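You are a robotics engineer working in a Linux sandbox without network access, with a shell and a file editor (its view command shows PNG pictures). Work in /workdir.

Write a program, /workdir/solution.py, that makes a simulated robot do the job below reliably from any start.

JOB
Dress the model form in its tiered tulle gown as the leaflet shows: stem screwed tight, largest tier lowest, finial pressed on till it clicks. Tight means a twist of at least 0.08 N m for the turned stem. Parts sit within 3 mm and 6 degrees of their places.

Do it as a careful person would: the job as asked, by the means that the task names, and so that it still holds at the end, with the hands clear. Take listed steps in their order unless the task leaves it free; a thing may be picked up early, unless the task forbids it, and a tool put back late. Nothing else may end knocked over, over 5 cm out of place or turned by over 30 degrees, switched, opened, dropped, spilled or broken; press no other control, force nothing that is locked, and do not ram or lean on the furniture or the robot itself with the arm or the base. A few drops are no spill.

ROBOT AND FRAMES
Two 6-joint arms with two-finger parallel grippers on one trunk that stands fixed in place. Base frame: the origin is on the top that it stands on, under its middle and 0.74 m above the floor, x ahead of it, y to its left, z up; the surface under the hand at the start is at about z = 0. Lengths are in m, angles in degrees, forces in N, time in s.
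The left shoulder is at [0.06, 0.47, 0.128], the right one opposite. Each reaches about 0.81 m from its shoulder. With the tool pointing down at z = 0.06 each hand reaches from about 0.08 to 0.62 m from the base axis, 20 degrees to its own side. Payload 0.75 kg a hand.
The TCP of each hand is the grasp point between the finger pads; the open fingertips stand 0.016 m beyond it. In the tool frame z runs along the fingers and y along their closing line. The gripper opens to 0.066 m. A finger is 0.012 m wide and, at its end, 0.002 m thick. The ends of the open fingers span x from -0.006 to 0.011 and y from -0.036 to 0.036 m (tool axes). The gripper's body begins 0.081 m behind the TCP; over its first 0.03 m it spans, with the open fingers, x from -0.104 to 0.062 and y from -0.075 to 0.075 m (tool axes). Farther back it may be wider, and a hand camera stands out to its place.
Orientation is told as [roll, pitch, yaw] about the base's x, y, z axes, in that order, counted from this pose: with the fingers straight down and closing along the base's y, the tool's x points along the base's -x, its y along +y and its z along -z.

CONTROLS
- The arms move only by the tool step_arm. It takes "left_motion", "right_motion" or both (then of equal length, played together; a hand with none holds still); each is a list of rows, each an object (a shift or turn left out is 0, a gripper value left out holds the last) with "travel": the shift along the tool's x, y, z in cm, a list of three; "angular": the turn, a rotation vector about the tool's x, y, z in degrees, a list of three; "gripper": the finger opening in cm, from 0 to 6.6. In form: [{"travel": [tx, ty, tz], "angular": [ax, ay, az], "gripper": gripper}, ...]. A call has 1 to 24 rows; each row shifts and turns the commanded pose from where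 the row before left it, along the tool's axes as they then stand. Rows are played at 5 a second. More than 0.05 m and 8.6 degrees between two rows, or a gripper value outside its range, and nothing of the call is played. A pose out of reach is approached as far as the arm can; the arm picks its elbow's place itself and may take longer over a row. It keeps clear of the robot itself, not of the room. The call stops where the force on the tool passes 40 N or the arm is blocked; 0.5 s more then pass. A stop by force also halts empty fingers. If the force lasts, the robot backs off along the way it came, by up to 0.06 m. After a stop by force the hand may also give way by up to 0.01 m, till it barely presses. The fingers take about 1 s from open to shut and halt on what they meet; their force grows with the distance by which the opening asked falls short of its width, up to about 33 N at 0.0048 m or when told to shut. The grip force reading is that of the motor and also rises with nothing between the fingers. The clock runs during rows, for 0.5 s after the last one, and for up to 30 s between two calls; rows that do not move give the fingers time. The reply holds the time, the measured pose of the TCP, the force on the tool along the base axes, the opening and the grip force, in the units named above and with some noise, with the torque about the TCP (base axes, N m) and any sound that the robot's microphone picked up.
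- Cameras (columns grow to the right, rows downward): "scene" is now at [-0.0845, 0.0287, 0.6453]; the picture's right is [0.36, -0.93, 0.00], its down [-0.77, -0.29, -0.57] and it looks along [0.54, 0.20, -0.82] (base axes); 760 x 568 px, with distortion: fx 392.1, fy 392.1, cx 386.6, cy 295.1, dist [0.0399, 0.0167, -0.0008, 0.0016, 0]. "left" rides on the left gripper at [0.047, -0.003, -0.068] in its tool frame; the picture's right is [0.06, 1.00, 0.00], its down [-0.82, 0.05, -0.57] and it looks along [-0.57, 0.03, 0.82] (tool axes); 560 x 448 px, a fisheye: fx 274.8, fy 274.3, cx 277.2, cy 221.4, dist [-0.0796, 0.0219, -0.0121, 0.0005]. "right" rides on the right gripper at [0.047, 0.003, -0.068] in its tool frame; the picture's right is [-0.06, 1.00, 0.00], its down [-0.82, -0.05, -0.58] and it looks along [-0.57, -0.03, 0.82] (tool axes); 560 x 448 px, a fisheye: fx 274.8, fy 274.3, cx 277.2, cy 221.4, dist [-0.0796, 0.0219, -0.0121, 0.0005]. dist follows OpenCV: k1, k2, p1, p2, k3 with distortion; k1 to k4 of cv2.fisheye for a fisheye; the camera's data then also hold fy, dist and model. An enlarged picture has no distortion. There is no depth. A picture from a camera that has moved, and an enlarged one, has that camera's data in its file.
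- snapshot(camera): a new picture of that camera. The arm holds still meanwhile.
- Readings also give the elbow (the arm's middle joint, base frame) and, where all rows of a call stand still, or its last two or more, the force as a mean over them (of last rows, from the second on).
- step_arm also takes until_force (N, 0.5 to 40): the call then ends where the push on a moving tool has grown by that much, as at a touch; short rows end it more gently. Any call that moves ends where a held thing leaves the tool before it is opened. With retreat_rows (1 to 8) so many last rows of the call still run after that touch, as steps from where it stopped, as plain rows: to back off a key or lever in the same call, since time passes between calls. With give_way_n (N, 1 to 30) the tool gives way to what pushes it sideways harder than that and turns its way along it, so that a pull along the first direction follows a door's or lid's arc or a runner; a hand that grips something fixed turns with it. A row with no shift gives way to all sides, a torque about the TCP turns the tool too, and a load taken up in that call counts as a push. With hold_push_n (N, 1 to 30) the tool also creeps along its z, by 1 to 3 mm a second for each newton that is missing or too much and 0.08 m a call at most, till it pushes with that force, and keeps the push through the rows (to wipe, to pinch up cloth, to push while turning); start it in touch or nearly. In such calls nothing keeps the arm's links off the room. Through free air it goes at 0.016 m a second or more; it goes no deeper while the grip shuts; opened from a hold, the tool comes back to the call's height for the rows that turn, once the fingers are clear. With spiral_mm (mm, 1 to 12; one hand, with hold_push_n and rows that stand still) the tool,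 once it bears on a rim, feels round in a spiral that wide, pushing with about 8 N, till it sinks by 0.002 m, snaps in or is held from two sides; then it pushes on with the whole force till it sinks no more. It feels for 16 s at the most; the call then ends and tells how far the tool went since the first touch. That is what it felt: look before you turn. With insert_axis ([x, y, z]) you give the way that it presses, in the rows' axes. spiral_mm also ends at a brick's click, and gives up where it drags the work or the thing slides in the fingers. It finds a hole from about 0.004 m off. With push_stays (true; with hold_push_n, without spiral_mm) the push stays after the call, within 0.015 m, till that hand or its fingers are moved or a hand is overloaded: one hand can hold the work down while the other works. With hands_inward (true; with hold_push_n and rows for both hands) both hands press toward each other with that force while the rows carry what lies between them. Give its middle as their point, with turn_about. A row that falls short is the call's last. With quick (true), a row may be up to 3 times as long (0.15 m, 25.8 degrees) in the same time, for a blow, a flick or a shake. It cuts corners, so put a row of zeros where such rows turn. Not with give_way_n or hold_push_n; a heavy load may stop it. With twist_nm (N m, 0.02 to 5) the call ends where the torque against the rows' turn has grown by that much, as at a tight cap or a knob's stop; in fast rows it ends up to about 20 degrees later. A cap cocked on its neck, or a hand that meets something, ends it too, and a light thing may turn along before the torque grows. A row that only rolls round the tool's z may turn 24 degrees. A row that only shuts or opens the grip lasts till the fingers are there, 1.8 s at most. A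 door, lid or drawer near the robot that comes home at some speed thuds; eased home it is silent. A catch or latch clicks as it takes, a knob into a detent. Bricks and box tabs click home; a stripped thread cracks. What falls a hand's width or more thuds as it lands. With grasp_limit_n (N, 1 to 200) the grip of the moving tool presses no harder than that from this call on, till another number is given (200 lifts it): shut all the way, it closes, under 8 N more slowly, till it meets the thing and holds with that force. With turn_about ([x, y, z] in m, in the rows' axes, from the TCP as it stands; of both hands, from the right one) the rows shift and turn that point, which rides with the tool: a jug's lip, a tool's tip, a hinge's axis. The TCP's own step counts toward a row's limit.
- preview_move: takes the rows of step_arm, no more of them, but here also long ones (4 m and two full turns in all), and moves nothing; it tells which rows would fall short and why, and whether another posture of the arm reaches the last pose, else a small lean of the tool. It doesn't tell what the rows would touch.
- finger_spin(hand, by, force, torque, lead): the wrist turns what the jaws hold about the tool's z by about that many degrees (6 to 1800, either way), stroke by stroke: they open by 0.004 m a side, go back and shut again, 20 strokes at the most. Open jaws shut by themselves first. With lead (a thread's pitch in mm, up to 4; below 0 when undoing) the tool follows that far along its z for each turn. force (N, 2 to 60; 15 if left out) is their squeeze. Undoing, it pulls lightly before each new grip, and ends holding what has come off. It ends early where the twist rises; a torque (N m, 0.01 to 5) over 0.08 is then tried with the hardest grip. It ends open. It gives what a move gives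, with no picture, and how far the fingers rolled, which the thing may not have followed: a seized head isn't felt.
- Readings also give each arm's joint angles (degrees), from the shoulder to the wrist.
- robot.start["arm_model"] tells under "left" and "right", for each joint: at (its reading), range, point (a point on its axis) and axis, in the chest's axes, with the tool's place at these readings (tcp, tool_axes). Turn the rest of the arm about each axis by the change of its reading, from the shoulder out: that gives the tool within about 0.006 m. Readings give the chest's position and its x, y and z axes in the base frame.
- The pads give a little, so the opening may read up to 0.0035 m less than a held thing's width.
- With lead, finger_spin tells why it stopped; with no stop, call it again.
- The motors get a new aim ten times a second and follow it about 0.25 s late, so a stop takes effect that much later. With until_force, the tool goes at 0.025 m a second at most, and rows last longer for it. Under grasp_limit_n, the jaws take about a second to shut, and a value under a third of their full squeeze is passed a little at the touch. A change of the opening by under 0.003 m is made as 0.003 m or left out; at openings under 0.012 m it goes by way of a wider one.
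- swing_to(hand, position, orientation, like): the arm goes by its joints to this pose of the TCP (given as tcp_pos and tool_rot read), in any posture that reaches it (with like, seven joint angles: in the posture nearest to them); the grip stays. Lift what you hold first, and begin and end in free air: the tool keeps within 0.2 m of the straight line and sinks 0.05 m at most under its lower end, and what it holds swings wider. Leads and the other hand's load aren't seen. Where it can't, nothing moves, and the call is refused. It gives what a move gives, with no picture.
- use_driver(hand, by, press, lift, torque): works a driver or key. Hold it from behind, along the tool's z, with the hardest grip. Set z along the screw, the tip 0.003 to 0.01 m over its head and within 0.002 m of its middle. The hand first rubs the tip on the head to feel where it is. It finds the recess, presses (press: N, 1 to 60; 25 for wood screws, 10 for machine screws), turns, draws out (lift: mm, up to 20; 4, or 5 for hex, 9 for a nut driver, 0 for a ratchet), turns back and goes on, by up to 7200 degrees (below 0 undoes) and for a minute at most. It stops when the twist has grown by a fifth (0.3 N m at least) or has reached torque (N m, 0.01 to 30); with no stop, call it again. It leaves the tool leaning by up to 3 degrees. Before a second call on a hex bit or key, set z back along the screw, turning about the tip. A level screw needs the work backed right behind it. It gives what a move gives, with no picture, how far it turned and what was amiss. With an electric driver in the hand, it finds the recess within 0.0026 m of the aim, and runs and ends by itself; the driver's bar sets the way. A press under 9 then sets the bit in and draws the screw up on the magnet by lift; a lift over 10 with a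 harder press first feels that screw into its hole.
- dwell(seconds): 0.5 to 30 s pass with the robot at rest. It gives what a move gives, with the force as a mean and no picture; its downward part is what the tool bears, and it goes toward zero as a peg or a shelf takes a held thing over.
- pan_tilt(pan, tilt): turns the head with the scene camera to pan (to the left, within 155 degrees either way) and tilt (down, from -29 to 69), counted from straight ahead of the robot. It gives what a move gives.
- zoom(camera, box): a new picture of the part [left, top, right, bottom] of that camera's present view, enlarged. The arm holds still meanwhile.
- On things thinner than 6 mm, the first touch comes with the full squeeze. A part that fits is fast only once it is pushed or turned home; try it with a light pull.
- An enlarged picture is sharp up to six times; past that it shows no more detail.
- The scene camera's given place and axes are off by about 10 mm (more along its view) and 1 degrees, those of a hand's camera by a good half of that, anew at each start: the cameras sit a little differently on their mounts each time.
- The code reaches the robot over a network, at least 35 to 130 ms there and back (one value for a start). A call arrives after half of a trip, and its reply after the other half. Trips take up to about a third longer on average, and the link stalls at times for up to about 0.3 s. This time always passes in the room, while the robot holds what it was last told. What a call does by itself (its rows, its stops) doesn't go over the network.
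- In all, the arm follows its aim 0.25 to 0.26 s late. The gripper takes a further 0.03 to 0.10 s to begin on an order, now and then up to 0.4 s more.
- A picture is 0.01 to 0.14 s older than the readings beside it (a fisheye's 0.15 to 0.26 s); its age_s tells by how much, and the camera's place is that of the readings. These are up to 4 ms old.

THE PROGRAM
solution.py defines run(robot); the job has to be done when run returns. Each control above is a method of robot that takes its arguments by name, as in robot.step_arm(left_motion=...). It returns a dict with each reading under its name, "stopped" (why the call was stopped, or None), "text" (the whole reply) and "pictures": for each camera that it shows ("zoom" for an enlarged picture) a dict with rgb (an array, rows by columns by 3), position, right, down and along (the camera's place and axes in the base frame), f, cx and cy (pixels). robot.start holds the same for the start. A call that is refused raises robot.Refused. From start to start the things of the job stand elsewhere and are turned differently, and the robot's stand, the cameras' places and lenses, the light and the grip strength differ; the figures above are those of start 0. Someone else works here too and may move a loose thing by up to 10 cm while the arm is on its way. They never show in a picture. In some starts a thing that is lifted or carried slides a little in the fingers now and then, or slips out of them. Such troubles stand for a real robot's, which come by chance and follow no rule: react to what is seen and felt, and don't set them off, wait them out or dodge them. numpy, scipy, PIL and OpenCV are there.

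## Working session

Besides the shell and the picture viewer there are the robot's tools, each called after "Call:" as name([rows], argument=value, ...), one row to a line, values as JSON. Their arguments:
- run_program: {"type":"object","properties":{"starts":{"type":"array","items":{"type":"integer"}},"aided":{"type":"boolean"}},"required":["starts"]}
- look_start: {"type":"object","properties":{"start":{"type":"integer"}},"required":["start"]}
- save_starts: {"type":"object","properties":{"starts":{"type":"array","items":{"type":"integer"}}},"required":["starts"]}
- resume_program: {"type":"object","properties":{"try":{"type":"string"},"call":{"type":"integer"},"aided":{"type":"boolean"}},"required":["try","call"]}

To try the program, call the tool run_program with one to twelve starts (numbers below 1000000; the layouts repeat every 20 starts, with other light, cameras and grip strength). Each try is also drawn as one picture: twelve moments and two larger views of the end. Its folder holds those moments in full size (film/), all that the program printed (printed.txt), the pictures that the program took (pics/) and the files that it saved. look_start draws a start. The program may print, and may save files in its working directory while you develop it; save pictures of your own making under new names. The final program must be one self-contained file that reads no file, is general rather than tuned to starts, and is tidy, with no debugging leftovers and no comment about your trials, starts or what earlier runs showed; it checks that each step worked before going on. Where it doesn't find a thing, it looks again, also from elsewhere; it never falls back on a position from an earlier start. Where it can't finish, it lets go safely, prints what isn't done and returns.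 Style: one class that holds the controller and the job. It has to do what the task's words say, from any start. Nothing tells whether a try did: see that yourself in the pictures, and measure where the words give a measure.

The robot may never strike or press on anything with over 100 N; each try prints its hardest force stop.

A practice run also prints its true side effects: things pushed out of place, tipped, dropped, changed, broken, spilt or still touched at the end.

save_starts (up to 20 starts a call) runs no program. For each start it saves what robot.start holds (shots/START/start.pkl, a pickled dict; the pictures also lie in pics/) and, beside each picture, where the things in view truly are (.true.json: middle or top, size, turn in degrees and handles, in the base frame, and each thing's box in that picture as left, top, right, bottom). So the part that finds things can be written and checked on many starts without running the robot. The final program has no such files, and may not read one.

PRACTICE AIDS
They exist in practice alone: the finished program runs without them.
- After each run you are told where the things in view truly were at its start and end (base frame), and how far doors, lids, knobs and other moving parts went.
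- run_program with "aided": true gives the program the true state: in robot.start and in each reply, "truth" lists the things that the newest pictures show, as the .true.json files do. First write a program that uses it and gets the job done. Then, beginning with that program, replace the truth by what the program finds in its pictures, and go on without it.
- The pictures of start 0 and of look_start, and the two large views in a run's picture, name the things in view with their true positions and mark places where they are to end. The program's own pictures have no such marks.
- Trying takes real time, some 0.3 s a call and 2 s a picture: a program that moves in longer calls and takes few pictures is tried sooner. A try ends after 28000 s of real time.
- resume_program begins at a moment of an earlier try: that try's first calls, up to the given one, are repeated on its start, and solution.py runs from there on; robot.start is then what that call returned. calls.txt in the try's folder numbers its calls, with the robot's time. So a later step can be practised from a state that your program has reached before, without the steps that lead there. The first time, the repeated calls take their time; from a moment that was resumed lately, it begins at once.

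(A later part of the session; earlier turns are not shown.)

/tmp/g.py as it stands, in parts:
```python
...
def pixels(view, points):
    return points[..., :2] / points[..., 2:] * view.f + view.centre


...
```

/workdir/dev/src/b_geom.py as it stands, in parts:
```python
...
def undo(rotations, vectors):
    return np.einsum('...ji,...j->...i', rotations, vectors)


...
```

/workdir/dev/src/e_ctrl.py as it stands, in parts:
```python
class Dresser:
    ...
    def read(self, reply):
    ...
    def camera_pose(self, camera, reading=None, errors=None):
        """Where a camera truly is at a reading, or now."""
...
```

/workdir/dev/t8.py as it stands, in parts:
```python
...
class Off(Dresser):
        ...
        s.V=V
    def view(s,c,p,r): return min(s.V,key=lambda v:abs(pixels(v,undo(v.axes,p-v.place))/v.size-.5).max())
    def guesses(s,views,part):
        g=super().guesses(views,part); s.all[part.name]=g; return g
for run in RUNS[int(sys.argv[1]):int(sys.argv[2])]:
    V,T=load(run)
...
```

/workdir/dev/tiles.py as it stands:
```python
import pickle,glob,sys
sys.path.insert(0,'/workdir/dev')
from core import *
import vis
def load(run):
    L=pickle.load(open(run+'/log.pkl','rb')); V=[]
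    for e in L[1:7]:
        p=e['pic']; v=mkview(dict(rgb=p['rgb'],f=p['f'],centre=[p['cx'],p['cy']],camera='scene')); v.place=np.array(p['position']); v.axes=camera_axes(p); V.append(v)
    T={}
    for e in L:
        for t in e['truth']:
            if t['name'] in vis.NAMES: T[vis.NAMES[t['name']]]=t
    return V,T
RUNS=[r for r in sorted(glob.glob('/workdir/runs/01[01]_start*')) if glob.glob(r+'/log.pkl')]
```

```bash
cd /workdir; cat dev/src/g_job.py dev/src/z_run.py
```

```text
    # ------------------------------------------------------------------------------ planning
    def holds(self, part, pivot, axis, cylinders, headroom=0.05):
        """For each arm and slant, the best way to hold a part at a pose, and what it costs."""
        shape = part.shape
        if abs(axis[2]) > 0.95:
            frames = align(UP, axis) @ euler('ZY', np.arange(36) * 10 * DEG, 0)
        else:
            level = unit(np.cross(UP, axis))
            frames = np.array([np.c_[np.cross(y, axis), y, axis] for y in (level, -level)])
        axes = (frames @ tool_axes(0, SLANTS)[:, None]).reshape(-1, 3, 3)
        tcp = on_axis(shape, pivot, axis, shape.grip) - PINCH * axes[..., 2]
        lean = np.arctan2(-axes[:, 2, 0], -axes[:, 2, 2])
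        steepest = (21 if part.name in FLAT else 53) * DEG
        fits = (lean > max(-39 * DEG, -steepest)) & (lean < steepest)
        points = hand_points(self.opening(part))
        costs = np.full((2, len(axes)), np.inf)
        for cost, side in zip(costs, self.arms):
            low = self.joints_for(side, tcp, axes)
            high = self.joints_for(side, tcp + headroom * UP, axes)
            able = fits & (joint_room(low) > 2 * DEG) & (joint_room(high) > 0)
            if able.any():
                room = self.clearance(side, low[able], points, cylinders)
                tight = np.where(room > 0.007, 3 * np.maximum(1 - room / 0.03, 0) ** 2, np.inf)
                cost[able] = (tight + posture_cost(low[able]) + 0.3 * posture_cost(high[able])
                              + (lean[able] - 10 * DEG) ** 2)
        costs = costs.reshape(2, len(SLANTS), -1)
        best = axes.reshape(len(SLANTS), -1, 3, 3)[np.arange(len(SLANTS)), costs.argmin(2)]
        return Record(pivot=pivot, axis=axis, cost=costs.min(2), axes=best)

    @staticmethod
    def opening(part):
        return part.shape.width / 1000 + 0.018

    def home(self, part):
        """Where a part's pivot belongs on the form."""
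        top = self.tower[-1] if self.tower else self.parts['foot']
        return np.r_[top.pivot[:2], (part.shape.base + part.shape.pivot) / 1000]

    def earlier(self, part):
        parts = list(self.parts.values())
        return parts[:parts.index(part)]

    def gown(self, part):
        """Cylinders around the form as it will be when a part's turn comes."""
        return [cylinder for other in self.earlier(part)
                for cylinder in hull_cylinders(other.shape, self.home(other), UP)]

    def form_holds(self, part):
        headroom = (part.shape.mouth + part.shape.slide) / 1000 + 0.025
        others = self.obstacles([part, *self.earlier(part)])
        goal = self.holds(part, self.home(part), UP, others, headroom)
        if part.name == 'stem':
            goal.cost[:, SLANTS != 0] = np.inf
        return goal

    def free_spots(self, part, count=10):
        """Roomy places on the table, clear of where the gown will hang."""
        radius = max(part.shape.hull[0][0], part.shape.hull[-1][1] / 2) / 1000
        grid = np.mgrid[0.05:0.6:0.015, -0.3:0.7:0.015, 0:1].reshape(3, -1).T
        gown = (*self.home(part)[:2], HEM + 0.02, 1)
        room = np.minimum(gap(grid, self.obstacles([part]) + [gown]), 0.02 - self.outside(grid))
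        merit = np.minimum(room - radius, 0.06) - 0.02 * length(grid - part.pivot)
        merit[room - radius < 0.012] = -np.inf
        spots = []
        while len(spots) < count and merit.max() > -np.inf:
            spots.append(grid[merit.argmax()])
            merit[length(grid - spots[-1]) < 0.06] = -np.inf
        return spots

    def plan(self, part, to_form=True):
        """The next move of a part: which hand takes it how, and how it puts it where. It goes by
        way of the table where it has to be turned or handed on."""
        def link(a, b):
            return (a.cost + b.cost).min() + 1.5

        shape, goal = part.shape, self.form_holds(part)
        askew = length(part.pivot - self.home(part)) < 0.03
        here = self.holds(part, part.pivot, part.axis, self.obstacles([part] + self.tower * askew))
        for arm, costs in zip(self.arms.values(), here.cost):
            if arm.load:
                here.cost[:] = np.inf
                costs[arm.load.slant] = 0
        routes = [(link(here, goal) if to_form else np.inf, goal)]
        if routes[0][0] > 3.5:
            spots, cylinders = self.free_spots(part), self.obstacles([part]) + self.gown(part)
            standing = [self.holds(part, spot + UP * shape.pivot / 1000, UP, cylinders)
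                        for spot in spots]
            onward = [min([link(a, goal)] + [link(a, b) + link(b, goal) for b in standing])
                      for a in standing]
            routes += [(link(here, a) + rest, a) for a, rest in zip(standing, onward)]
            if abs(part.axis[2]) < 0.95 and min(cost for cost, _ in routes) > 8:
                ways = euler('ZY', np.arange(8) * 45 * DEG, np.arccos(part.axis[2]))[..., 2]
                lying = [self.holds(part, spot + UP * part.pivot[2], way, cylinders)
                         for spot in spots for way in ways]
                routes += [(link(here, a) + min([link(a, goal)] + [
                    link(a, b) + rest for b, rest in zip(standing, onward)]), a) for a in lying]
        cost, there = min(routes, key=lambda route: route[0])
        if cost == np.inf:
            raise Setback(f'no hand can get at the {shape.label}')
        hand, slant = np.unravel_index((here.cost + there.cost).argmin(), here.cost.shape)
        return Record(side=list(self.arms)[hand], slant=slant, take=here.axes[hand, slant],
                      put=there.axes[hand, slant], pivot=there.pivot, axis=there.axis,
                      final=there is goal)

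    def in_the_way(self, part):
        """Whether the gown would come down on a loose part, or keep the hands from it."""
        beside = length((hull_points(part.shape, part.pivot, part.axis) - self.home(part))[:, :2])
        if beside.min() < HEM + 0.008:
            return part.name not in ('stem', 'cage', 'largest') and len(self.tower) < 4
        if beside.min() > 0.2:
            return False
        others = self.obstacles([part, *self.earlier(part)])
        now, later = (self.holds(part, part.pivot, part.axis, cylinders).cost.min()
                      for cylinders in (self.obstacles([part]), others + self.gown(part)))
        return later > max(3, now + 2)

    # ------------------------------------------------------------------------------ handling
    def squeeze(self, arm, opening, force=200):
        rows = [{'gripper': 100 * opening}, {'travel': [0, 0, 0]}]
        self.read(self.robot.step_arm(**{arm.side + '_motion': rows}, grasp_limit_n=force))

    def reach_for(self, arm, part, axes, height):
        """Looks at a part from just above, and brings the open fingers round it at a height."""
        shape, planned_axis = part.shape, part.axis
        tcp = on_axis(shape, part.pivot, part.axis, height) - PINCH * axes[:, 2]
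        self.travel(arm, self.joints_for(arm.side, tcp + 0.05 * UP, axes), grip=self.opening(part))
        fit = self.sight(arm.side, shape, part.pivot, part.axis, 0.015, 0.1)
        if not fit:
            part.lost = True
            raise Setback(f'the {shape.label} is not where it was')
        self.note(part, fit)
        axes = align(planned_axis, part.axis) @ axes
        tcp = on_axis(shape, part.pivot, part.axis, height) - PINCH * axes[:, 2]
        self.settle(arm, tcp + 0.025 * UP, axes, 0.003)
        self.settle(arm, tcp, axes, 0.0008, PINCH * UP)

    def pick(self, part, move):
        """Takes a part and lifts it. Gives the arm that holds it."""
        arm = self.use(move.side)
        self.reach_for(arm, part, move.take, part.shape.grip)
        self.squeeze(arm, 0, GRIP_FORCE)
        tcp, axes = self.tool_pose(arm.side)
        arm.load = Record(part=part, slant=move.slant, pivot=undo(axes, part.pivot - tcp),
                          axis=undo(axes, part.axis))
        part.mark = part.fit = None
        self.shift(arm, 0.025 * UP, rest=2)
        self.check_load(arm)
        return arm

    def holding(self, arm):
        return abs(arm.width - arm.load.part.shape.width / 1000) < 0.006

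    def check_load(self, arm):
        """Measures how a part lies in the fingers; it may have slid or swung in them."""
        load, shape = arm.load, arm.load.part.shape
        tcp, axes = self.tool_pose(arm.side)
        pivot, axis = tcp + axes @ load.pivot, axes @ load.axis
        swung = spin(np.arange(-60, 61, 12)[:, None] * DEG * axes[:, 1]) @ axis
        fit = self.holding(arm) and (self.sight(arm.side, shape, pivot, axis, 0.008, 0.15)
                                     or self.sight(arm.side, shape, pivot, swung, 0.02, 0.15))
        if not fit:
            raise Setback(f'the {shape.label} is not in the fingers')
        pivot, seen_axis = self.seen_pose(fit)
        load.pivot = undo(axes, pivot - tcp)
        if load.part.name not in FLAT or angle_between(axis, seen_axis) > 6 * DEG:
            load.axis = undo(axes, seen_axis)

    @staticmethod
    def carrying(load, pivot, axis, axes):
        """The tool's pose, with axes near these, that gives its load a pose."""
        axes = align(axes @ load.axis, axis) @ axes
        return pivot - axes @ load.pivot, axes

    def let_go(self, arm, part):
        """Opens the fingers and draws them up."""
        tcp, axes = self.tool_pose(arm.side)
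        if arm.load:
            part.pivot, part.axis = tcp + axes @ arm.load.pivot, axes @ arm.load.axis
        arm.load = None
        self.squeeze(arm, self.opening(part))
        self.follow(arm, self.rise(arm.side, arm.joints, tcp[2] + 0.04)[1:], rest=2)

    def set_down(self, arm, move):
        """Puts the load on the table."""
        part = arm.load.part
        tcp, axes = self.carrying(arm.load, move.pivot, move.axis, move.put)
        self.travel(arm, self.joints_for(arm.side, tcp + 0.03 * UP, axes))
        self.check_load(arm)
        tcp, axes = self.carrying(arm.load, move.pivot, move.axis, move.put)
        self.settle(arm, tcp + 0.004 * UP, axes, 0.002)
        self.shift(arm, (tcp[2] - 0.0015 - self.tool_pose(arm.side)[0][2]) * UP, rest=1)
        self.let_go(arm, part)
        fit = self.sight(arm.side, part.shape, part.pivot, move.axis, 0.015, 0.1)
        if not fit:
            part.lost = True
            raise Setback(f'the {part.shape.label} did not stay where it was put')
        self.note(part, fit)

    def lower(self, arm, tcp, axes, depth, play):
        """Lowers the load toward a pose, over a peg that begins depth higher and takes an offset
        of play, till it bears. Gives the height that is then left, or None if nothing bears it."""
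        load = arm.load
        mouth = on_axis(load.part.shape, load.pivot, load.axis, load.part.shape.mouth)
        home, free, bearing, corrections = tcp + axes @ mouth, 1.0, 0, 4
        for _ in range(30):
            now, now_axes = self.tool_pose(arm.side)
            miss = now + now_axes @ mouth - home
            over = miss[2] - depth
            if bearing > (0 if miss[2] < 0.002 or over > -0.001 else 1):
                return miss[2]
            if miss[2] < -0.005:
                return None
            step = np.clip(0.5 * over, 0.0025, 0.03)
            if 0.001 < over < 0.005 and length(miss[:2]) > play and corrections:
                step, corrections = 0.0003, corrections - 1
            elif over < -0.004:
                step = np.clip(miss[2] + 0.001, 0.002, 0.006)
            reply = self.follow(arm, self.line(arm, tcp + (miss[2] - step) * UP, axes), rest=2)
            push = reply[arm.side + '_mean force'][2]
            if over - step > 0.004:
                free = np.clip(push, free, 4)
            bearing = bearing + 1 if push > free + 4.5 else 0
        raise Setback(f'the {load.part.shape.label} does not go down')

    def slide_on(self, arm, move):
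        """Slides the load over the peg on top of the form."""
        part, below = arm.load.part, self.tower[-1]
        depth, play = part.shape.slide / 1000, 0.0008 if part.name in UNFASTENED else 0.0012
        tcp, axes = self.carrying(arm.load, self.home(part), UP, move.put)
        hover = (depth + part.shape.mouth / 1000 + 0.03) * UP
        self.travel(arm, self.joints_for(arm.side, tcp + hover, axes))
        for attempt in range(10):
            self.check_load(arm)
            if part.shape.mouth == 0:
                fit = self.sight(arm.side, WORN[below.name], below.pivot, UP, 0.006)
                if fit and fit.power > (0.36 if below.name in FLAT else 0.45):
                    below.mark = None if attempt else below.mark
                    self.note(below, fit)
                elif below.name == 'foot' and not fit:
                    break
            aside = euler('ZY', 2.4 * attempt, 0)[:, 0] * 1.2 * play * (attempt > 2)
            tcp, axes = self.carrying(arm.load, self.home(part) + aside, UP, move.put)
            left = self.lower(arm, tcp, axes, depth, play)
            if left is not None and left < UNFASTENED.get(part.name, 0) + 0.003:
                return
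            self.follow(arm, self.line(arm, tcp + (depth + 0.03) * UP, axes), rest=2)
            if left is None:
                break
        raise Setback(f'the {part.shape.label} does not go onto the {below.shape.label}')

    # ------------------------------------------------------------------------------ fastening
    def take_on_form(self, part, height):
        """Brings the handiest open fingers round a part that is on the form. Gives their arm."""
        holds = self.form_holds(part)
        hand, slant = np.unravel_index(holds.cost.argmin(), holds.cost.shape)
        arm = self.use(list(self.arms)[hand])
        self.reach_for(arm, part, align(UP, part.axis) @ holds.axes[hand, slant], height)
        return arm

    def roll(self, arm, angle):
        """Turns the wrist to an angle. Gives the twist that it then feels."""
        turn = angle - arm.aim[5]
        count = int(abs(turn) / (23 * DEG)) + 1
        rows = [{'angular': [0, 0, turn / DEG / count]}] * count + [{'travel': [0, 0, 0]}]
        reply = self.read(self.robot.step_arm(**{arm.side + '_motion': rows}))
        arm.aim = np.r_[arm.aim[:5], angle]
        if reply['stopped']:
            arm.aim, arm.adrift = arm.joints, True
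            raise Setback(f"the {arm.side} wrist stopped: {reply['stopped']}")
        return reply[arm.side + '_ft_torque'][2]

    def roll_range(self, arm):
        """Between which angles a wrist can turn freely where it is."""
        angles = np.arange(-140, 141, 10) * DEG
        postures = np.c_[np.tile(arm.joints[:5], (len(angles), 1)), angles]
        room = self.clearance(arm.side, postures, hand_points(0.045), self.obstacles(
            [self.parts['foot'], self.parts['stem']]))
        tight = angles[(room < 0.008) | (joint_room(postures) < -2 * DEG)]
        return (tight[tight < arm.joints[5]].max(initial=-150 * DEG) + 10 * DEG,
                tight[tight > arm.joints[5]].min(initial=150 * DEG) - 10 * DEG)

    def screw(self, part):
        """Turns the stem down, stroke by stroke, till the fingers slip round on it."""
        arm = self.take_on_form(part, part.shape.grip)
        centre = on_axis(part.shape, self.home(part), UP, part.shape.grip + 2)
        first, last = self.roll_range(arm)
        turned = firm = 0
        while turned < 2000 * DEG and last > first:
            self.roll(arm, first)
            _, axes = self.tool_pose(arm.side)
            self.settle(arm, centre + PINCH * UP, align(axes[:, 2], -UP) @ axes, 0.0007, PINCH * UP)
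            self.squeeze(arm, 0, SCREW_FORCE)
            if abs(arm.width - part.shape.width / 1000) > 0.004:
                raise Setback('the stem is not in the fingers')
            while arm.aim[5] < last - 5 * DEG:
                step = min((15 if firm else 44) * DEG, last - arm.aim[5])
                firm = firm + 1 if self.roll(arm, arm.aim[5] + step) > TIGHT else max(firm - 1, 0)
                turned += step
                if firm == 3:
                    self.let_go(arm, part)
                    return arm
            self.squeeze(arm, self.opening(part))
        raise Setback('the stem does not get tight')

    def press(self, part):
        """Takes the finial by its knob, over its shoulder, and pushes till it clicks."""
        arm = self.take_on_form(part, FINIAL_KNOB)
        self.squeeze(arm, 0)
        tcp, axes = self.tool_pose(arm.side)
        for _ in range(40):
            sunk = tcp[2] - self.tool_pose(arm.side)[0][2]
            reply = self.follow(arm, self.line(arm, tcp - (sunk + 0.002) * UP, axes), rest=2)
            if self.clicked or sunk > 0.01 or reply[arm.side + '_mean force'][2] > 36:
                break
        for _ in range(8):
            reply = self.follow(arm, self.line(arm, tcp + 0.001 * UP, axes), rest=2)
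            if reply[arm.side + '_mean force'][2] < 8:
                break
        self.let_go(arm, part)
        if not self.clicked:
            raise Setback('the finial does not click')
        return arm

    # ------------------------------------------------------------------------------ the job
    def sits(self, part, fit, rise=0):
        """Whether a sighting shows a part on its peg and no more than rise over its place."""
        pivot, axis = self.seen_pose(fit)
        ray, miss = unit(pivot - self.camera_pose(fit.camera, fit.reading)[0]), pivot - self.home(part)
        miss = miss - ray * np.clip((miss - rise * UP) @ ray, -0.0015, 0.0015)
        return (length(miss[:2]) < 0.005 and -0.003 < miss[2] < rise + 0.002
                and angle_between(axis, UP) < (8 if part.name in FLAT else 5) * DEG)

    def look_after(self, arm, part):
        """Measures a part that a hand has just left on the form."""
        fit = self.sight(arm.side, WORN[part.name], self.home(part), UP, 0.01)
        if not fit or not self.sits(part, fit, UNFASTENED.get(part.name, 0)):
            fit = self.look_on_form(part)
        if not fit:
            part.lost = True
            raise Setback(f'the {part.shape.label} did not stay on the form')
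        self.note(part, fit)

    def put_on(self, part):
        """Brings a part onto the form, unless it is there already, and fastens it."""
        rise = UNFASTENED.get(part.name, 0)
        if not (part.fit and self.sits(part, part.fit, rise)):
            for _ in range(5):
                move = self.plan(part)
                arm = self.pick(part, move)
                if move.final:
                    break
                self.set_down(arm, move)
            else:
                raise Setback(f'the {part.shape.label} does not get to the form')
            self.clicked = False
            self.slide_on(arm, move)
            self.let_go(arm, part)
            self.look_after(arm, part)
        if rise and self.sits(part, part.fit, rise):
            self.look_after(self.screw(part) if part.name == 'stem' else self.press(part), part)
        if not self.sits(part, part.fit):
            raise Setback(f'the {part.shape.label} does not sit in its place')
        self.tower.append(part)
        self.note(part, part.fit)

    def prepare(self):
        """Finds the parts and calibrates the arms on them."""
        self.park_both()
        if self.area is None:
            self.read(self.robot.pan_tilt(pan=20, tilt=57))
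            self.lenses['scene'] = self.robot.snapshot(camera='scene')['pictures']['scene']
            self.search_by_head()
            if len(self.lost_parts()) > 4:
                raise Setback('too few of the parts are in sight')
            self.mark_area()
        for side in ('right', 'left'):
            if not self.arms[side].calibrated:
                self.calibrate_arm(self.use(side))
                self.check_table()

    def mark_area(self):
        points = [hull_points(part.shape, part.pivot, part.axis)
                  for part in self.parts.values() if not part.lost]
        self.area = ConvexHull(np.vstack(points)[:, :2])

    def next_part(self):
        return list(self.parts.values())[len(self.tower)]

    def step(self):
        """Makes sure of where everything is, and does the leaflet's next step."""
        if not all(arm.calibrated for arm in self.arms.values()):
            self.prepare()
        self.park_both()
        self.check_form()
        self.check_table()
        for part in self.lost_parts():
            self.search_by_hand(part)
        part = self.next_part()
        if part.name == 'foot':
            self.tower.append(part)
            return
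        for other in list(self.parts.values())[len(self.tower) + 1:]:
            if len(self.tower) > 1 and self.in_the_way(other):
                move = self.plan(other, to_form=False)
                self.set_down(self.pick(other, move), move)
        self.put_on(part)

    def free_hands(self):
        """Sets down what the hands still hold, opens them and takes them out of the way."""
        for arm in self.arms.values():
            self.read(self.robot.dwell(seconds=0.5))
            if arm.adrift:
                self.realign(arm)
            if arm.load and self.holding(arm):
                self.set_down(arm, self.plan(arm.load.part, to_form=False))
            elif arm.load:
                arm.load.part.lost, arm.load = True, None
            if arm.width < 0.04:
                self.squeeze(arm, 0.045)
        self.park_both()

    def dress(self):
        """Does the job. After a setback it frees its hands, looks round and tries again."""
        setbacks, troubled = 0, False
        while len(self.tower) < len(self.parts) and setbacks < 16:
            try:
                if troubled:
                    self.free_hands()
                    part = self.next_part()
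                    fit = part.lost and self.tower and self.look_on_form(part)
                    if fit:
                        self.note(part, fit)
                troubled = False
                self.step()
            except (Setback, self.robot.Refused) as trouble:
                print(f'Setback: {trouble}')
                setbacks, troubled = setbacks + 1, True
        try:
            self.free_hands()
        except (Setback, self.robot.Refused) as trouble:
            print(f'Setback: {trouble}')
        missing = [part.shape.label for part in self.parts.values() if part not in self.tower]
        print('Not done: ' + ', '.join(missing) if missing else 'The form is dressed.')


def run(robot):
    Dresser(robot).dress()
```

```bash
cd /workdir; cat dev/harness.py dev/lg.sh dev/fm.py dev/t9.py; sed -n 1,80p dev/vis.py
```

```text
# ================================================================== DEV HARNESS
import pickle, time, sys, os, traceback
sys.path.insert(0, '/workdir/dev')
import vis
np.set_printoptions(precision=4, suppress=True, linewidth=200)
LOGF = None
def log(*a):
    global LOGF
    if LOGF is None: LOGF = open('dev.log', 'a')
    print(*a, file=LOGF, flush=True)
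def mm(v): return np.round(np.asarray(v) * 1000, 1)
class Counted:
    def __init__(s, robot, n=0):
        s.r = robot; s.n = n; s.start = robot.start; s.Refused = robot.Refused; s.truth = {}; s.t = 0; s.last = None
        s.take(robot.start)
    def take(s, d):
        for t in d.get('truth', []) or []:
            if t['name'] in vis.NAMES: s.truth[vis.NAMES[t['name']]] = dict(t, n=s.n)
        if 'time_s' in d: s.t = d['time_s']; s.last = d
    def __getattr__(s, k):
        f = getattr(s.r, k)
        def g(**kw):
            d = f(**kw); s.n += 1; s.take(d)
            extra = [l for l in d['text'].split('\n') if l and not l.startswith(('time_s', 'left_', 'right_', 'chest', 'head pan', 'left joints allow', 'right joints allow', 'stops so far'))]
            if extra and k not in ('zoom', 'snapshot'): log(f'   [{s.n}] {k} NOTE', ' | '.join(extra)[:600])
            return d
        return g
class Dev(Dresser):
    def __init__(self, robot, state=None):
        if state:
            d = pickle.load(open(state, 'rb')); n = d.pop('n'); tr = d.pop('truth'); self.__dict__.update(unpack(d))
            self.robot = Counted(robot, n); self.robot.truth = {**tr, **self.robot.truth}
            if 'left_tcp_pos' in robot.start: self.read(robot.start)
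            for p in self.parts.values(): p.shape = SHAPES[p.name]
        else:
            super().__init__(Counted(robot))
        self.nview = 0
    def say(self, *a): log(f'[{self.robot.n} t={self.robot.t:.0f}]', *a)
    def checkpoint(self, tag):
        d = {k: v for k, v in self.__dict__.items() if k != 'robot'}; d['n'] = self.robot.n; d['truth'] = self.robot.truth
        pickle.dump(d, open(f'state_{self.robot.n}.pkl', 'wb')); self.say('CHECKPOINT', tag)
    def true(self, name):
        t = self.robot.truth.get(name)
        if t is None: return None
        b, a = vis.true_pose(t); return b + a * SHAPES[name].pivot / 1000, a
    def fit_in(self, view, shape, pivot, axes, reach, tilt_doubt):
        t0 = time.process_time(); fit = super().fit_in(view, shape, pivot, axes, reach, tilt_doubt)
        name = [k for k, s in SHAPES.items() if s.label == shape.label][0]
        im = (255 * (view.rgb / 255.) ** 0.7).astype('u1')
        if fit:
            p, a = self.seen_pose(fit)
            self.say(f'  fit {view.camera} {name} reach {reach:.3f} power {fit.power:.2f} at', mm(p), 'moved', mm(p - pivot), f'tilt {np.degrees(angle_between(a, UP)):.1f} dtilt {np.degrees(angle_between(a, np.array(axes)).min()):.1f} dist {fit.pivot[2]:.3f} cpu {time.process_time()-t0:.2f}')
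            for u in trace(view, shape, fit.pivot, fit.axis, 8)[1]: cv2.circle(im, tuple((u * 16).round().astype(int).tolist()), 14, (0, 255, 0), -1, cv2.LINE_AA, 4)
        else: self.say(f'  fit {view.camera} {name} NONE')
        os.makedirs('fits', exist_ok=True)
        cv2.imwrite(f'fits/{self.robot.n:04d}_{view.camera}_{name}.jpg', im[..., ::-1], [1, 88])
        cv2.imwrite(f'fits/{self.robot.n:04d}_{view.camera}_{name}.raw.webp', view.rgb[..., ::-1], [cv2.IMWRITE_WEBP_QUALITY, 96])
        pickle.dump(dict(view=dict(camera=view.camera, reading=view.reading, f=view.f, centre=view.centre, size=view.size), pose=self.camera_pose(view.camera, view.reading), name=name, pivot=pivot, axes=axes, reach=reach, tilt_doubt=tilt_doubt, fit=fit and vars(fit), truth=self.robot.truth.get(name)), open(f'fits/{self.robot.n:04d}_{view.camera}_{name}.pkl', 'wb'))
        return fit
    def show_errors(self):
        for c, e in self.errors.items(): self.say(' errors', c, np.round(e / DOUBT_UNITS, 2))
    def from_truth(self):
        rng = np.random.default_rng(1)
        for name, part in self.parts.items():
            t = self.true(name)
            if t is None: self.say('no truth for', name); continue
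            part.pivot, part.axis = t
            if part.axis[2] > 0.99: part.axis = UP
        pts = np.vstack([hull_points(p.shape, p.pivot, p.axis) for p in self.parts.values() if p.pivot is not None])
        self.area = ConvexHull(pts[:, :2])
        for name in ('foot', 'largest', 'large', 'medium', 'small', 'cage'):
            part = self.parts[name]
            fit = self.sight('scene', part.shape, part.pivot, UP, 0.03)
            if fit: self.note(part, fit)
    def frame_check(self):
        names = [n for n, p in self.parts.items() if p.mark is not None and n in self.robot.truth]
        A = np.array([self.parts[n].pivot for n in names]); B = np.array([self.true(n)[0] for n in names])
        a, b = A[:, :2] - A[:, :2].mean(0), B[:, :2] - B[:, :2].mean(0)
        th = np.arctan2((a[:, 0] * b[:, 1] - a[:, 1] * b[:, 0]).sum(), (a * b).sum()); R = np.array([[np.cos(th), -np.sin(th)], [np.sin(th), np.cos(th)]])
        self.say('frame yaw', np.degrees(th).round(2), 'shift', mm(B.mean(0) - A.mean(0)), dict(zip(names, mm(a @ R.T - b).tolist())))
def unpack(d): return d
def jac(q):
    t0, a0, _, _ = arm_chain(q); J = np.zeros((6, 6))
    for i in range(6):
        t, a, _, _ = arm_chain(q + 1e-6 * np.eye(6)[i]); J[:3, i] = (t - t0) / 1e-6; J[3:, i] = Rotation.from_matrix(a @ a0.T).as_rotvec() / 1e-6
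    return J
def state(D, arm, tag='', ref=None):
    tcp, axes = D.tool_pose(arm.side); r = D.robot.last; s = arm.side
    F = np.array(r.get(s + '_mean force', r[s + '_force'])); T = np.array(r[s + '_ft_torque'])
    x = ''
    if arm.load:
        p = tcp + axes @ arm.load.pivot; x = f'load {mm(p - (0 if ref is None else ref))} tilt {np.degrees(angle_between(axes @ arm.load.axis, UP)):.1f}'
    D.say(tag, 'tcp', mm(tcp), x, 'F', F, 'T', T, 'w', mm(arm.width), 'ff', r[s + '_finger_force'], 'lag', np.degrees(arm.aim - arm.joints).round(2), 'tau', (jac(arm.joints).T @ np.r_[F, T]).round(2))
def shot(D, cam, point, rad, tag):
    v = D.view(cam, point, rad)
    if v: os.makedirs('fits', exist_ok=True); cv2.imwrite(f'fits/{D.robot.n:04d}_{cam}_{tag}.jpg', (255 * (v.rgb[..., ::-1] / 255.) ** 0.7).astype('u1'))
def guard(f):
    def g(robot):
        try: f(robot)
        except Exception: log(traceback.format_exc()); print(traceback.format_exc()[-500:])
    return g
def begin(robot):
    D = Dev(robot)
    for s in ('right', 'left'): D.park(D.arms[s])
    D.robot.pan_tilt(pan=20, tilt=57)
    D.lenses['scene'] = D.robot.snapshot(camera='scene')['pictures']['scene']
    D.from_truth()
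    for s in ('right', 'left'): D.calibrate_arm(D.use(s))
    D.show_errors(); retruth(D)
    D.tower = [D.parts['foot']]
    D.read(D.robot.dwell(seconds=0.5)); D.checkpoint('calibrated')
    return D
def retruth(D):
    D.robot.snapshot(camera='scene')
    for n, p in D.parts.items():
        if p in D.tower[1:]: continue
        t = D.true(n)
        if p.fit is None or length(t[0] - p.pivot) > 0.03:
            p.pivot, p.axis = t; p.mark = p.fit = None
            if p.axis[2] > 0.99: p.axis = UP
            fit = D.sight('scene', p.shape, p.pivot, p.axis, 0.024, 0.2)
            if fit: D.note(p, fit)
    D.frame_check()
def bring(D, name):
    part = D.parts[name]
    for i in range(4):
        t0 = time.process_time(); move = D.plan(part); arm = D.use(move.side)
        D.say('MOVE', name, move.side, 'final' if move.final else 'to', mm(move.pivot), move.axis, 'take', move.take[:, 2], 'put', move.put[:, 2], f'cpu {time.process_time()-t0:.1f}')
        D.pick(arm, part, move.take); state(D, arm, 'picked')
        if move.final: return arm, move
        D.set_down(arm, move)
_settle = Dresser.settle
def settle_logged(self, arm, tcp, axes, within=0.0006, point=np.zeros(3), tries=7):
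    errs = []
    for _ in range(tries + 1):
        n = self.robot.n; now, na = self.tool_pose(arm.side); errs.append(mm(now + na @ point - tcp - axes @ point).tolist())
        if len(errs) > tries: break
        _settle(self, arm, tcp, axes, within, point, 1)
        if self.robot.n == n: break
    self.say('   settle', mm(within), errs[1:])
if os.environ.get('X') is None: Dev.settle = settle_logged
def lower_logged(self, arm, tcp, axes, depth, play):
    rows = []; load = arm.load; mouth = on_axis(load.part.shape, load.pivot, load.axis, load.part.shape.seat)
    def follow(arm, path, **kw):
        r = Dresser.follow(self, arm, path, **kw); t, a = self.tool_pose(arm.side)
        rows.append(f"{mm(t + a @ mouth - tcp - axes @ mouth)}{r[arm.side + '_mean force'][2]:.1f}"); return r
    self.follow = follow
    try: res = Dresser.lower(self, arm, tcp, axes, depth, play)
    finally: del self.follow
    self.say('LOWER', load.part.name, 'depth', mm(depth), 'left', None if res is None else mm(res), ' '.join(rows)); return res
Dev.lower = lower_logged
#!/bin/bash
cat /workdir/runs/$1*/dev.log | sed 's/ tau.*//; s/ lag .*//; s/ t=[0-9]*//; s/tcp \[[^]]*\]//; s/ T \[[^]]*\]//; s/ cpu.*//; s/ dist [0-9.]*//; s/ take \[.*//' | cut -c1-400 | tr -s ' '
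import sys,glob,cv2,os
from logmont import sheet
run=glob.glob(f'/workdir/runs/{sys.argv[1]}*')[0]; fs=[]
for n in sys.argv[2].split(','):
    fs+=sorted(glob.glob(f'{run}/fits/{int(n):04d}_*.jpg' if n.isdigit() else f'{run}/fits/*{n}*.jpg'))
sheet([cv2.imread(f)[...,::-1] for f in fs],'/workdir/view/a.png',int(sys.argv[3]),int(sys.argv[4]),[os.path.basename(f)[:-4] for f in fs])
from tiles import *
from logmont import sheet
_,poses=pickle.load(open('/tmp/col.pkl','rb')); ims=[]
for r in ('39','27'):
    run=[x for x in RUNS if x.endswith(r)][0]; V,T=load(run)
    for i in (4,1):
        v=V[i]; c=colour_shares(v); im=(255*(v.rgb/255.)**.7).astype('u1')
        m=(np.dstack([c['brown']+c['purple']+c['pale'],c['pale']+.5*c['black'],c['black']+c['purple']+c['pale']]).clip(0,1)*255).astype('u1')
        for n,sh in SHAPES.items():
            k,p,a,_=poses[run,n]
            h=cv2.convexHull(pixels(v,p+ring_points(sh,sh.body,a,20)).astype('i4'))
            for x in (im,m): cv2.polylines(x,[h],True,(0,255,0),1)
        ims+=[im,m]
sheet(ims[:6],'/workdir/view/a.png',2,760)
import numpy as np, cv2
from scipy.spatial.transform import Rotation as Rot
def unit(v): return v/np.linalg.norm(v,axis=-1,keepdims=True)
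def turn(v): return cv2.Rodrigues(np.asarray(v,float))[0]
def peg(z,D): return [(D['pr'],z),(D['pr'],z+D['ph']-D['pc']),(D['pr']-D['pcr'],z+D['ph']),(0,z+D['ph'])]
DIM=dict(pr=5.9,ph=12,pc=2,pcr=2, hr=16,hh=16,hc=1,ringr=16.3,ringz=15.3, sr=17,sh=16,sc=1,s1=2,s2=14.3,sring=17.1,
  cr=16,ch=22,cc=1, fr=54,fz1=9,fr2=49,fz2=16,goldr=47.5,goldz=16.2,str=3.7,stc=0.8,sth=33,
  mr=13.8,mh=40,mc=1.2,mcr=1.5,g1=12,g2=15,g3=18,gr=12,mhole=4,
  nr=7.5,nz=72,nc=1,ncr=1,pinr=3,pinc=1,colr=11.5,colz=53,
  rr=12,rh=11,rhole=8,rz=4, kr=9.7,kh=8,khole=8,kout=11.6,
  ir=10,i1=13,ir1=5.8,i15=15.3,ir2=5,i2=17.3,ir3=7.5,i3=21,ir4=4,ih=26,ihole=3.2,ic=0.7)
def shapes(D=DIM):
    S={}
    # profile rows: (r, z); 'skip' vertices give no edge; 'soft' segments give no outline; rings are thin bright lines
    for n,H,R in (('largest',112,80),('large',92,75),('medium',79,64),('small',65,51)):
        t=H-D['ph']
        S[n]=dict(profile=[(0,0),(R,0),(D['hr'],t-D['hh']),(D['hr'],t-D['hc']),(D['hr']-D['hc'],t)]+peg(t,D),skip=[1,2],soft=[1],rings=[(D['ringr'],t-D['ringz'])],pivot=t)
    t=76-D['ph']
    S['cage']=dict(profile=[(0,t-D['ch']),(D['cr'],t-D['ch']),(D['cr'],t-D['cc']),(D['cr']-D['cc'],t)]+peg(t,D),skip=[1],rings=[],pivot=t)
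    S['sash']=dict(profile=[(0,0),(D['sr'],0),(D['sr'],D['sh']-D['sc']),(D['sr']-D['sc'],D['sh'])]+peg(D['sh'],D),skip=[1,2],rings=[(D['sring'],D['s1']),(D['sring'],D['s2'])],pivot=16)
    S['foot']=dict(profile=[(0,0),(D['fr'],0),(D['fr'],D['fz1']),(D['fr2'],D['fz2']),(D['str'],D['fz2']),(D['str'],D['sth']-D['stc']),(D['str']-D['stc'],D['sth']),(0,D['sth'])],skip=[3],rings=[(D['goldr'],D['goldz'])],pivot=16)
    S['stem']=dict(profile=[(0,8),(D['mhole'],8),(D['mhole'],0),(D['mr']-D['mcr'],0),(D['mr'],D['mc']),(D['mr'],D['g1']),(D['gr'],D['g2']),(D['mr'],D['g3']),(D['mr'],D['mh']-D['mc']),(D['mr']-D['mcr'],D['mh'])]+peg(D['mh'],D),skip=[1],soft=[1],rings=[],pivot=26)
    S['bodice']=dict(profile=[(0,D['colz']-1),(D['colr'],D['colz']-1),(D['colr'],D['colz']),(D['nr'],D['colz']),(D['nr'],D['nz']-D['nc']),(D['nr']-D['ncr'],D['nz']),(D['pinr'],D['nz']),(D['pinr'],80-D['pinc']),(D['pinr']-D['pinc'],80),(0,80)],skip=[1],rings=[],pivot=70)
    S['ruff']=dict(profile=[(D['rhole'],0),(27,0),(D['rr'],D['rz']),(D['rr'],D['rh']),(D['rhole'],D['rh']),(D['rhole'],0)],skip=[1,5],soft=[1,4],rings=[],pivot=8)
    S['choker']=dict(profile=[(D['khole'],0),(D['kout'],0),(D['kout'],5),(D['kr'],D['kh']),(D['khole'],D['kh']),(D['khole'],0)],skip=[1,2,5],soft=[1,2,4],rings=[],pivot=5)
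    S['finial']=dict(profile=[(0,8),(D['ihole'],8),(D['ihole'],0),(D['ir']-D['ic'],0),(D['ir'],D['ic']),(D['ir'],D['i1']),(D['ir1'],D['i15']),(D['ir2'],D['i2']),(D['ir3'],D['i3']),(D['ir4'],D['ih']),(0,D['ih'])],skip=[1],soft=[1],rings=[],pivot=10)
    return S
import os,json
if os.path.exists('/workdir/dev/dims.json'): DIM.update(json.load(open('/workdir/dev/dims.json')))
SHAPES=shapes()
def frame(c,a):
    u=-c+(c@a)*a
    u=unit(u) if np.linalg.norm(u)>1e-6 else unit(np.cross(a,[1,0.3,0.1]))
    return np.c_[u,np.cross(a,u),a]
def outline_local(sh,E,step):
    """points, tangents, ridge flags, ids in the part's frame (mm), eye at E (mm)"""
    pr=np.array(sh['profile'],float); P=[];T=[];K=[];I=[]
    circ=[(r,z,0,i) for i,(r,z) in enumerate(pr) if r>0 and i not in sh.get('skip',[])]+[(r,z,1,100+j) for j,(r,z) in enumerate(sh['rings'])]
    for r,z,k,i in circ:
        n=int(np.clip(2*np.pi*r/step,12,90)); t=(np.arange(n)+0.5)*2*np.pi/n
        P.append(np.c_[r*np.cos(t),r*np.sin(t),np.full(n,z)]); T.append(np.c_[-np.sin(t),np.cos(t),np.zeros(n)]); K.append(np.full(n,k)); I.append(np.c_[np.full(n,i),np.full(n,-1.),t])
    for i in range(len(pr)-1):
        (r1,z1),(r2,z2)=pr[i],pr[i+1]
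        if abs(z2-z1)<1e-6 or i in sh.get('soft',[]): continue
        cs=(r1+(r2-r1)/(z2-z1)*(E[2]-z1))/E[0]
        if abs(cs)>=1: continue
        n=max(1,int(np.hypot(r2-r1,z2-z1)/step)); s=(np.arange(n)+0.5)/n
        for sn in (np.sqrt(1-cs*cs),-np.sqrt(1-cs*cs)):
            r=r1+(r2-r1)*s; P.append(np.c_[r*cs,r*sn,z1+(z2-z1)*s]); T.append(np.tile([(r2-r1)*cs,(r2-r1)*sn,z2-z1],(n,1))); K.append(np.zeros(n)); I.append(np.c_[np.full(n,i),s,np.full(n,np.arctan2(sn,cs))])
    P,T,K,I=np.vstack(P),unit(np.vstack(T)),np.concatenate(K),np.vstack(I)
    # hidden points: the ray to the eye crosses a band of the profile
    d=unit(E-P); r1,z1,r2,z2=pr[:-1,0],pr[:-1,1],pr[1:,0],pr[1:,1]
    dz=np.where(abs(z2-z1)<1e-3,1e-3,z2-z1); m=(r2-r1)/dz
    g=r1+m*(P[:,2:]-z1); h=m*d[:,2:]
    A=(d[:,:2]**2).sum(1)[:,None]-h*h; B=(P[:,:2]*d[:,:2]).sum(1)[:,None]-g*h; C=(P[:,:2]**2).sum(1)[:,None]-g*g
    disc=B*B-A*C; root=np.sqrt(np.maximum(disc,0)); hid=np.zeros(len(P),bool)
    for sg in (1,-1):
        t=(-B+sg*root)/np.where(abs(A)<1e-12,1e-12,A); s=(P[:,2:]+t*d[:,2:]-z1)/dz
        hid|=((disc>0)&(t>0.4)&(s>=0)&(s<=1)).any(1)
    return P[~hid],T[~hid],K[~hid]>0,I[~hid]
def outline(sh,c,a,step):
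    F=frame(c,a); P,T,K,I=outline_local(sh,-F.T@c*1000,step)
    return c+P@F.T/1000,T@F.T,K,I
def pix(pic,P): return P[...,:2]/P[...,2:]*pic['f']+[pic['cx'],pic['cy']]
def prep(pic):
    if 'tone' not in pic: pic['tone']=np.log(pic['rgb'].astype('f4')+25)
    return pic['tone']
def profiles(pic,u,n,ridge,reach,width,linew,blur=1.0):
    """edge strength along each normal, offsets -reach..reach"""
    tone=prep(pic); sp=max(blur/1.5,0.5)
    key=('blur',round(blur,1))
    if key not in pic: pic[key]=cv2.GaussianBlur(tone,(0,0),blur)
    k=max(1,int(round(linew/sp))); m=int(reach/sp); d=np.arange(-m-k,m+k+1)*sp; t=np.c_[-n[:,1],n[:,0]]
    acc=0
    for w in (-width,0,width):
        q=(u[:,None]+d[None,:,None]*n[:,None]+w*t[:,None]).astype('f4')
        acc=acc+cv2.remap(pic[key],q[...,0],q[...,1],cv2.INTER_LINEAR,borderMode=cv2.BORDER_REPLICATE)/3
    N=acc.shape[1]
    g=np.linalg.norm(acc[:,k+1:N-k+1]-acc[:,k-1:N-k-1],axis=2)/(2*sp)*blur*2.5
    v=acc.mean(2); l=np.minimum(v[:,k:-k]-v[:,:-2*k],v[:,k:-k]-v[:,2*k:]); l2=v[:,k:-k]-(v[:,:-2*k]+v[:,2*k:])/2
```

```bash
cd /workdir/dev; python3 - <<'E'
s=open('t8.py').read()
s=s.replace("    def view(s,c,p,r): return min(s.V,key=lambda v:abs(pixels(v,undo(v.axes,p-v.place))/v.size-.5).max())\n",
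"""    def view(s,c,p,r):
        for v in s.V: v.place,v.axes=s.camera_pose('scene',v.reading)
        return min(s.V,key=lambda v:abs(pixels(v,undo(v.axes,p-v.place))/v.size-.5).max())
""")
open('t8.py','w').write(s)
E
export OMP_NUM_THREADS=1; (python3 t8.py 0 9 > /tmp/a.txt 2>&1 &  python3 t8.py 9 20 > /tmp/b.txt 2>&1; wait); cat /tmp/a.txt /tmp/b.txt; ls ../runs | head -50 | tr '\n' ' '
```

```text
20 10s fo 74,61 st!LOST - ca 43,61 la 79,57/66,61 la 93,57/59,55 me 90,54/31,37 sm 84,57 sa 86,58 bo 74,42/28,48 ru 97,64/22,36 ch!LOST - fi 81,59
21 8s fo 78,71 st 83,47 ca!LOST - la 83,59/55,46 la 91,56/68,55 me 88,55/53,52 sm 85,53 sa 85,47 bo 67,51/28,44 ru 95,64/30,40 ch 66,41 fi!LOST -
22 10s fo 87,72 st 71,56 ca 39,55 la 90,61/63,60 la 90,57/56,59 me 90,58/45,57 sm 84,57/38,38 sa 85,51 bo 72,58 ru 92,62/29,47 ch!LOST - fi 79,62
23 10s fo 77,71 st 71,43 ca 38,58 la 89,57 la 88,56/45,57 me 87,52/46,49 sm 85,51/28,37 sa 88,55 bo 71,51/28,47 ru 95,66/28,38 ch!LOST - fi 79,63
25 10s fo 75,53 st 75,42 ca!LOST - la 82,59 la 93,58/58,56 me 85,55/48,56 sm 85,58/32,38 sa 83,49 bo 71,48/51,36 ru 96,69/22,37 ch 70,53 fi 77,63
26 9s fo 80,72 st!LOST - ca!LOST - la 81,60/68,54 la 86,59/65,56 me 91,55/49,56 sm 87,55 sa 85,49 bo!WRONG 66,52 ru 88,53 ch 71,51 fi 78,49
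27 9s fo!LOST - st 73,51 ca 41,38 la 78,62/78,52 la 87,54/65,57 me 85,56/51,52 sm 85,53/45,38 sa 86,53 bo 71,49/47,40 ru 85,55/25,42 ch 67,44 fi 74,60
28 9s fo 77,71 st!WRONG 68,44 ca!LOST - la 83,59/72,58 la 89,56/62,55 me 92,54 sm 86,58 sa 88,42 bo!WRONG 49,45/40,44 ru 94,62 ch 63,54/46,44 fi 73,70
29 9s fo 76,68 st 65,60 ca!LOST - la 79,60/72,58 la 94,59/63,61 me 93,59/46,60 sm 89,61 sa 88,50 bo!WRONG -/30,41 ru 96,65/30,41 ch 51,65 fi 78,62
31 10s fo 76,68 st 64,51 ca!LOST - la 87,63 la 88,57/56,56 me 91,58 sm 81,56 sa 87,41 bo 70,55 ru 95,64/27,43 ch 69,54 fi 75,63
32 9s fo 72,73 st!WRONG 66,41 ca!LOST - la 77,55/69,55 la 92,55/65,57 me 92,59/46,50 sm 89,50 sa 87,52 bo!LOST -/55,38 ru 96,61/25,38 ch 50,46 fi 72,61
33 10s fo 76,68 st 67,48 ca 42,56 la 78,61/69,55 la 96,57/61,55 me 91,55/47,51 sm 88,54 sa 89,54 bo 72,55/43,38 ru 89,60/28,40 ch 68,46 fi 77,74
34 9s fo 76,73 st 68,59 ca!LOST - la 80,57/73,56 la 95,56/65,54 me 88,55 sm 86,57 sa 87,51 bo 76,53/30,37 ru 96,59 ch!WRONG -/32,39 fi 78,61
35 9s fo 80,67 st 72,52 ca!LOST - la 79,59/51,53 la 84,57/65,54 me 90,55 sm 90,55 sa 87,52 bo 67,55/56,50 ru 93,63/25,44 ch 67,51/22,43 fi 68,66/70,39
36 9s fo 77,65 st 63,60 ca!LOST - la 88,63/46,37 la 89,57/61,60 me 91,59/39,57 sm 87,57 sa 86,53 bo 73,49/32,42 ru 91,62/27,43 ch!LOST - fi 81,59
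38 9s fo 75,66 st!LOST - ca!LOST - la 90,60/62,59 la 89,59/60,61 me 92,64/49,57 sm 85,57 sa 87,55 bo!WRONG -/42,51 ru 95,64/28,39 ch 68,53 fi 79,69
39 9s fo 68,68 st 71,47 ca!LOST - la 52,58/74,54 la 68,56/74,57 me 74,58/46,54 sm 78,52 sa 86,49 bo!WRONG -/35,42 ru 83,53 ch!LOST - fi 79,52/59,37
002_start0 003_start0 004_start0 005_start0 006_start0 007_start0 007_start10 007_start14 008_start0 008_start3 009_start0 010_start20 010_start21 010_start22 010_start23 010_start24 010_start25 010_start26 010_start27 010_start28 010_start29 011_start30 011_start31 011_start32 011_start33 011_start34 011_start35 011_start36 011_start37 011_start38 011_start39 013_start0 014_start0 015_start0 016_start0 017_start0 018_start0 019_start0 020_start0 020_start43 021_start0 022_start0 023_start0 023_start43 024_start0 025_start0 026_start0 027_start0 028_start0 
```

```bash
cd /workdir/dev; ls -la /tmp/col.pkl; cat t7.py | head -40; cat logmont.py; sed -n '/def true_pose/,/^def /p' vis.py
```

```text
-rw-r--r-- 1 agent agent 138718 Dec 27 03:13 /tmp/col.pkl
from tiles import *
out={}; poses={}
for run in RUNS:
    V,T=load(run)
    if len(V)<6: continue
    grid=np.mgrid[0.08:0.5:0.01,-0.2:0.55:0.01,0:1].reshape(3,-1).T; S=[]
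    for v in V:
        u=pixels(v,undo(v.axes,grid-v.place)); ok=(u>0).all(1)&(u<v.size-1).all(1); u=u[ok].astype(int); S.append(v.tone[u[:,1],u[:,0]])
    wood=np.median(np.vstack(S),0); print(run[-7:],np.exp(wood)-25, len(T))
    for n,t in T.items():
        sh=SHAPES[n]; b,a=vis.true_pose(t); c=np.array(t['centre']); lying=t['tilt']>30
        piv=c if lying else b+a*sh.pivot/1000
        v=min(V,key=lambda v:abs(pixels(v,undo(v.axes,piv-v.place))/v.size-.5).max())
        ax=euler('ZY',np.arange(16)*22.5*DEG,t['tilt']*DEG)[...,2] if lying else UP[None]
        f=best_fit(v,sh,undo(v.axes,piv-v.place),undo(v.axes,ax),0.03,0.1)
        poses[run,n]=(V.index(v) if 0 else [i for i,w in enumerate(V) if w is v][0],f.pivot,f.axis,f.power)
        zz={'bodice':25,'ruff':2}.get(n,vis.HEIGHT[n]*0.3); r={'choker':10,'ruff':20,'bodice':8}.get(n,sh.hull[0][0]*0.6)
        A=np.arange(24)*15*DEG; R=align(UP,f.axis); P=on_axis(sh,f.pivot,f.axis,zz)+np.c_[np.cos(A),np.sin(A),0*A]@R.T*r/1000
        u=pixels(v,P).astype(int).clip(0,v.size-1); tone=cv2.GaussianBlur(v.tone,(0,0),1.5)
        out.setdefault(n,[]).append(tone[u[:,1],u[:,0]]-wood)
    out.setdefault('wood',[]).append(np.vstack(S)[::40]-wood)
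pickle.dump((out,poses),open('/tmp/col.pkl','wb'))
for n,c in out.items():
    c=np.vstack(c); F=np.c_[c.mean(1),c[:,0]-c[:,1],c[:,2]-c[:,1]]
    print(f'{n:8s}',*[np.percentile(F[:,k],[10,30,50,70,90]).round(2) for k in range(3)], np.round([p[3] for (r,m),p in poses.items() if m==n],2)[:9])
import pickle,sys,numpy as np,cv2
def sheet(ims,out,cols,w,labels=None):
    h=int(w*max(i.shape[0]/i.shape[1] for i in ims)); rows=(len(ims)+cols-1)//cols
    M=np.zeros((rows*h,cols*w,3),np.uint8)
    for k,im in enumerate(ims):
        im=cv2.resize(np.ascontiguousarray(im),(w,int(w*im.shape[0]/im.shape[1])),interpolation=cv2.INTER_AREA if w<=im.shape[1] else cv2.INTER_CUBIC)
        if labels: cv2.putText(im,str(labels[k]),(3,14),0,0.45,(255,255,0),1,cv2.LINE_AA)
        M[(k//cols)*h:(k//cols)*h+im.shape[0],(k%cols)*w:(k%cols+1)*w]=im
    cv2.imwrite(out,M[...,::-1])
if __name__=='__main__':
    L=pickle.load(open(sys.argv[1],'rb')); idx=eval(sys.argv[2]); idx=[i for i in idx if i<len(L)]
    sheet([L[i]['pic']['rgb'] for i in idx],sys.argv[5] if len(sys.argv)>5 else '/workdir/view/a.png',int(sys.argv[3]),int(sys.argv[4]),[f"{i} {L[i]['cam']} {L[i]['tag']}" for i in idx])
def true_pose(t):
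    n=NAMES[t['name']]; y,k=np.radians([t['yaw'],t['tilt']])
    a=np.array([np.sin(y)*np.sin(k),-np.cos(y)*np.sin(k),np.cos(k)])
    return np.array(t['centre'])-a*HEIGHT[n]/2000,a
```

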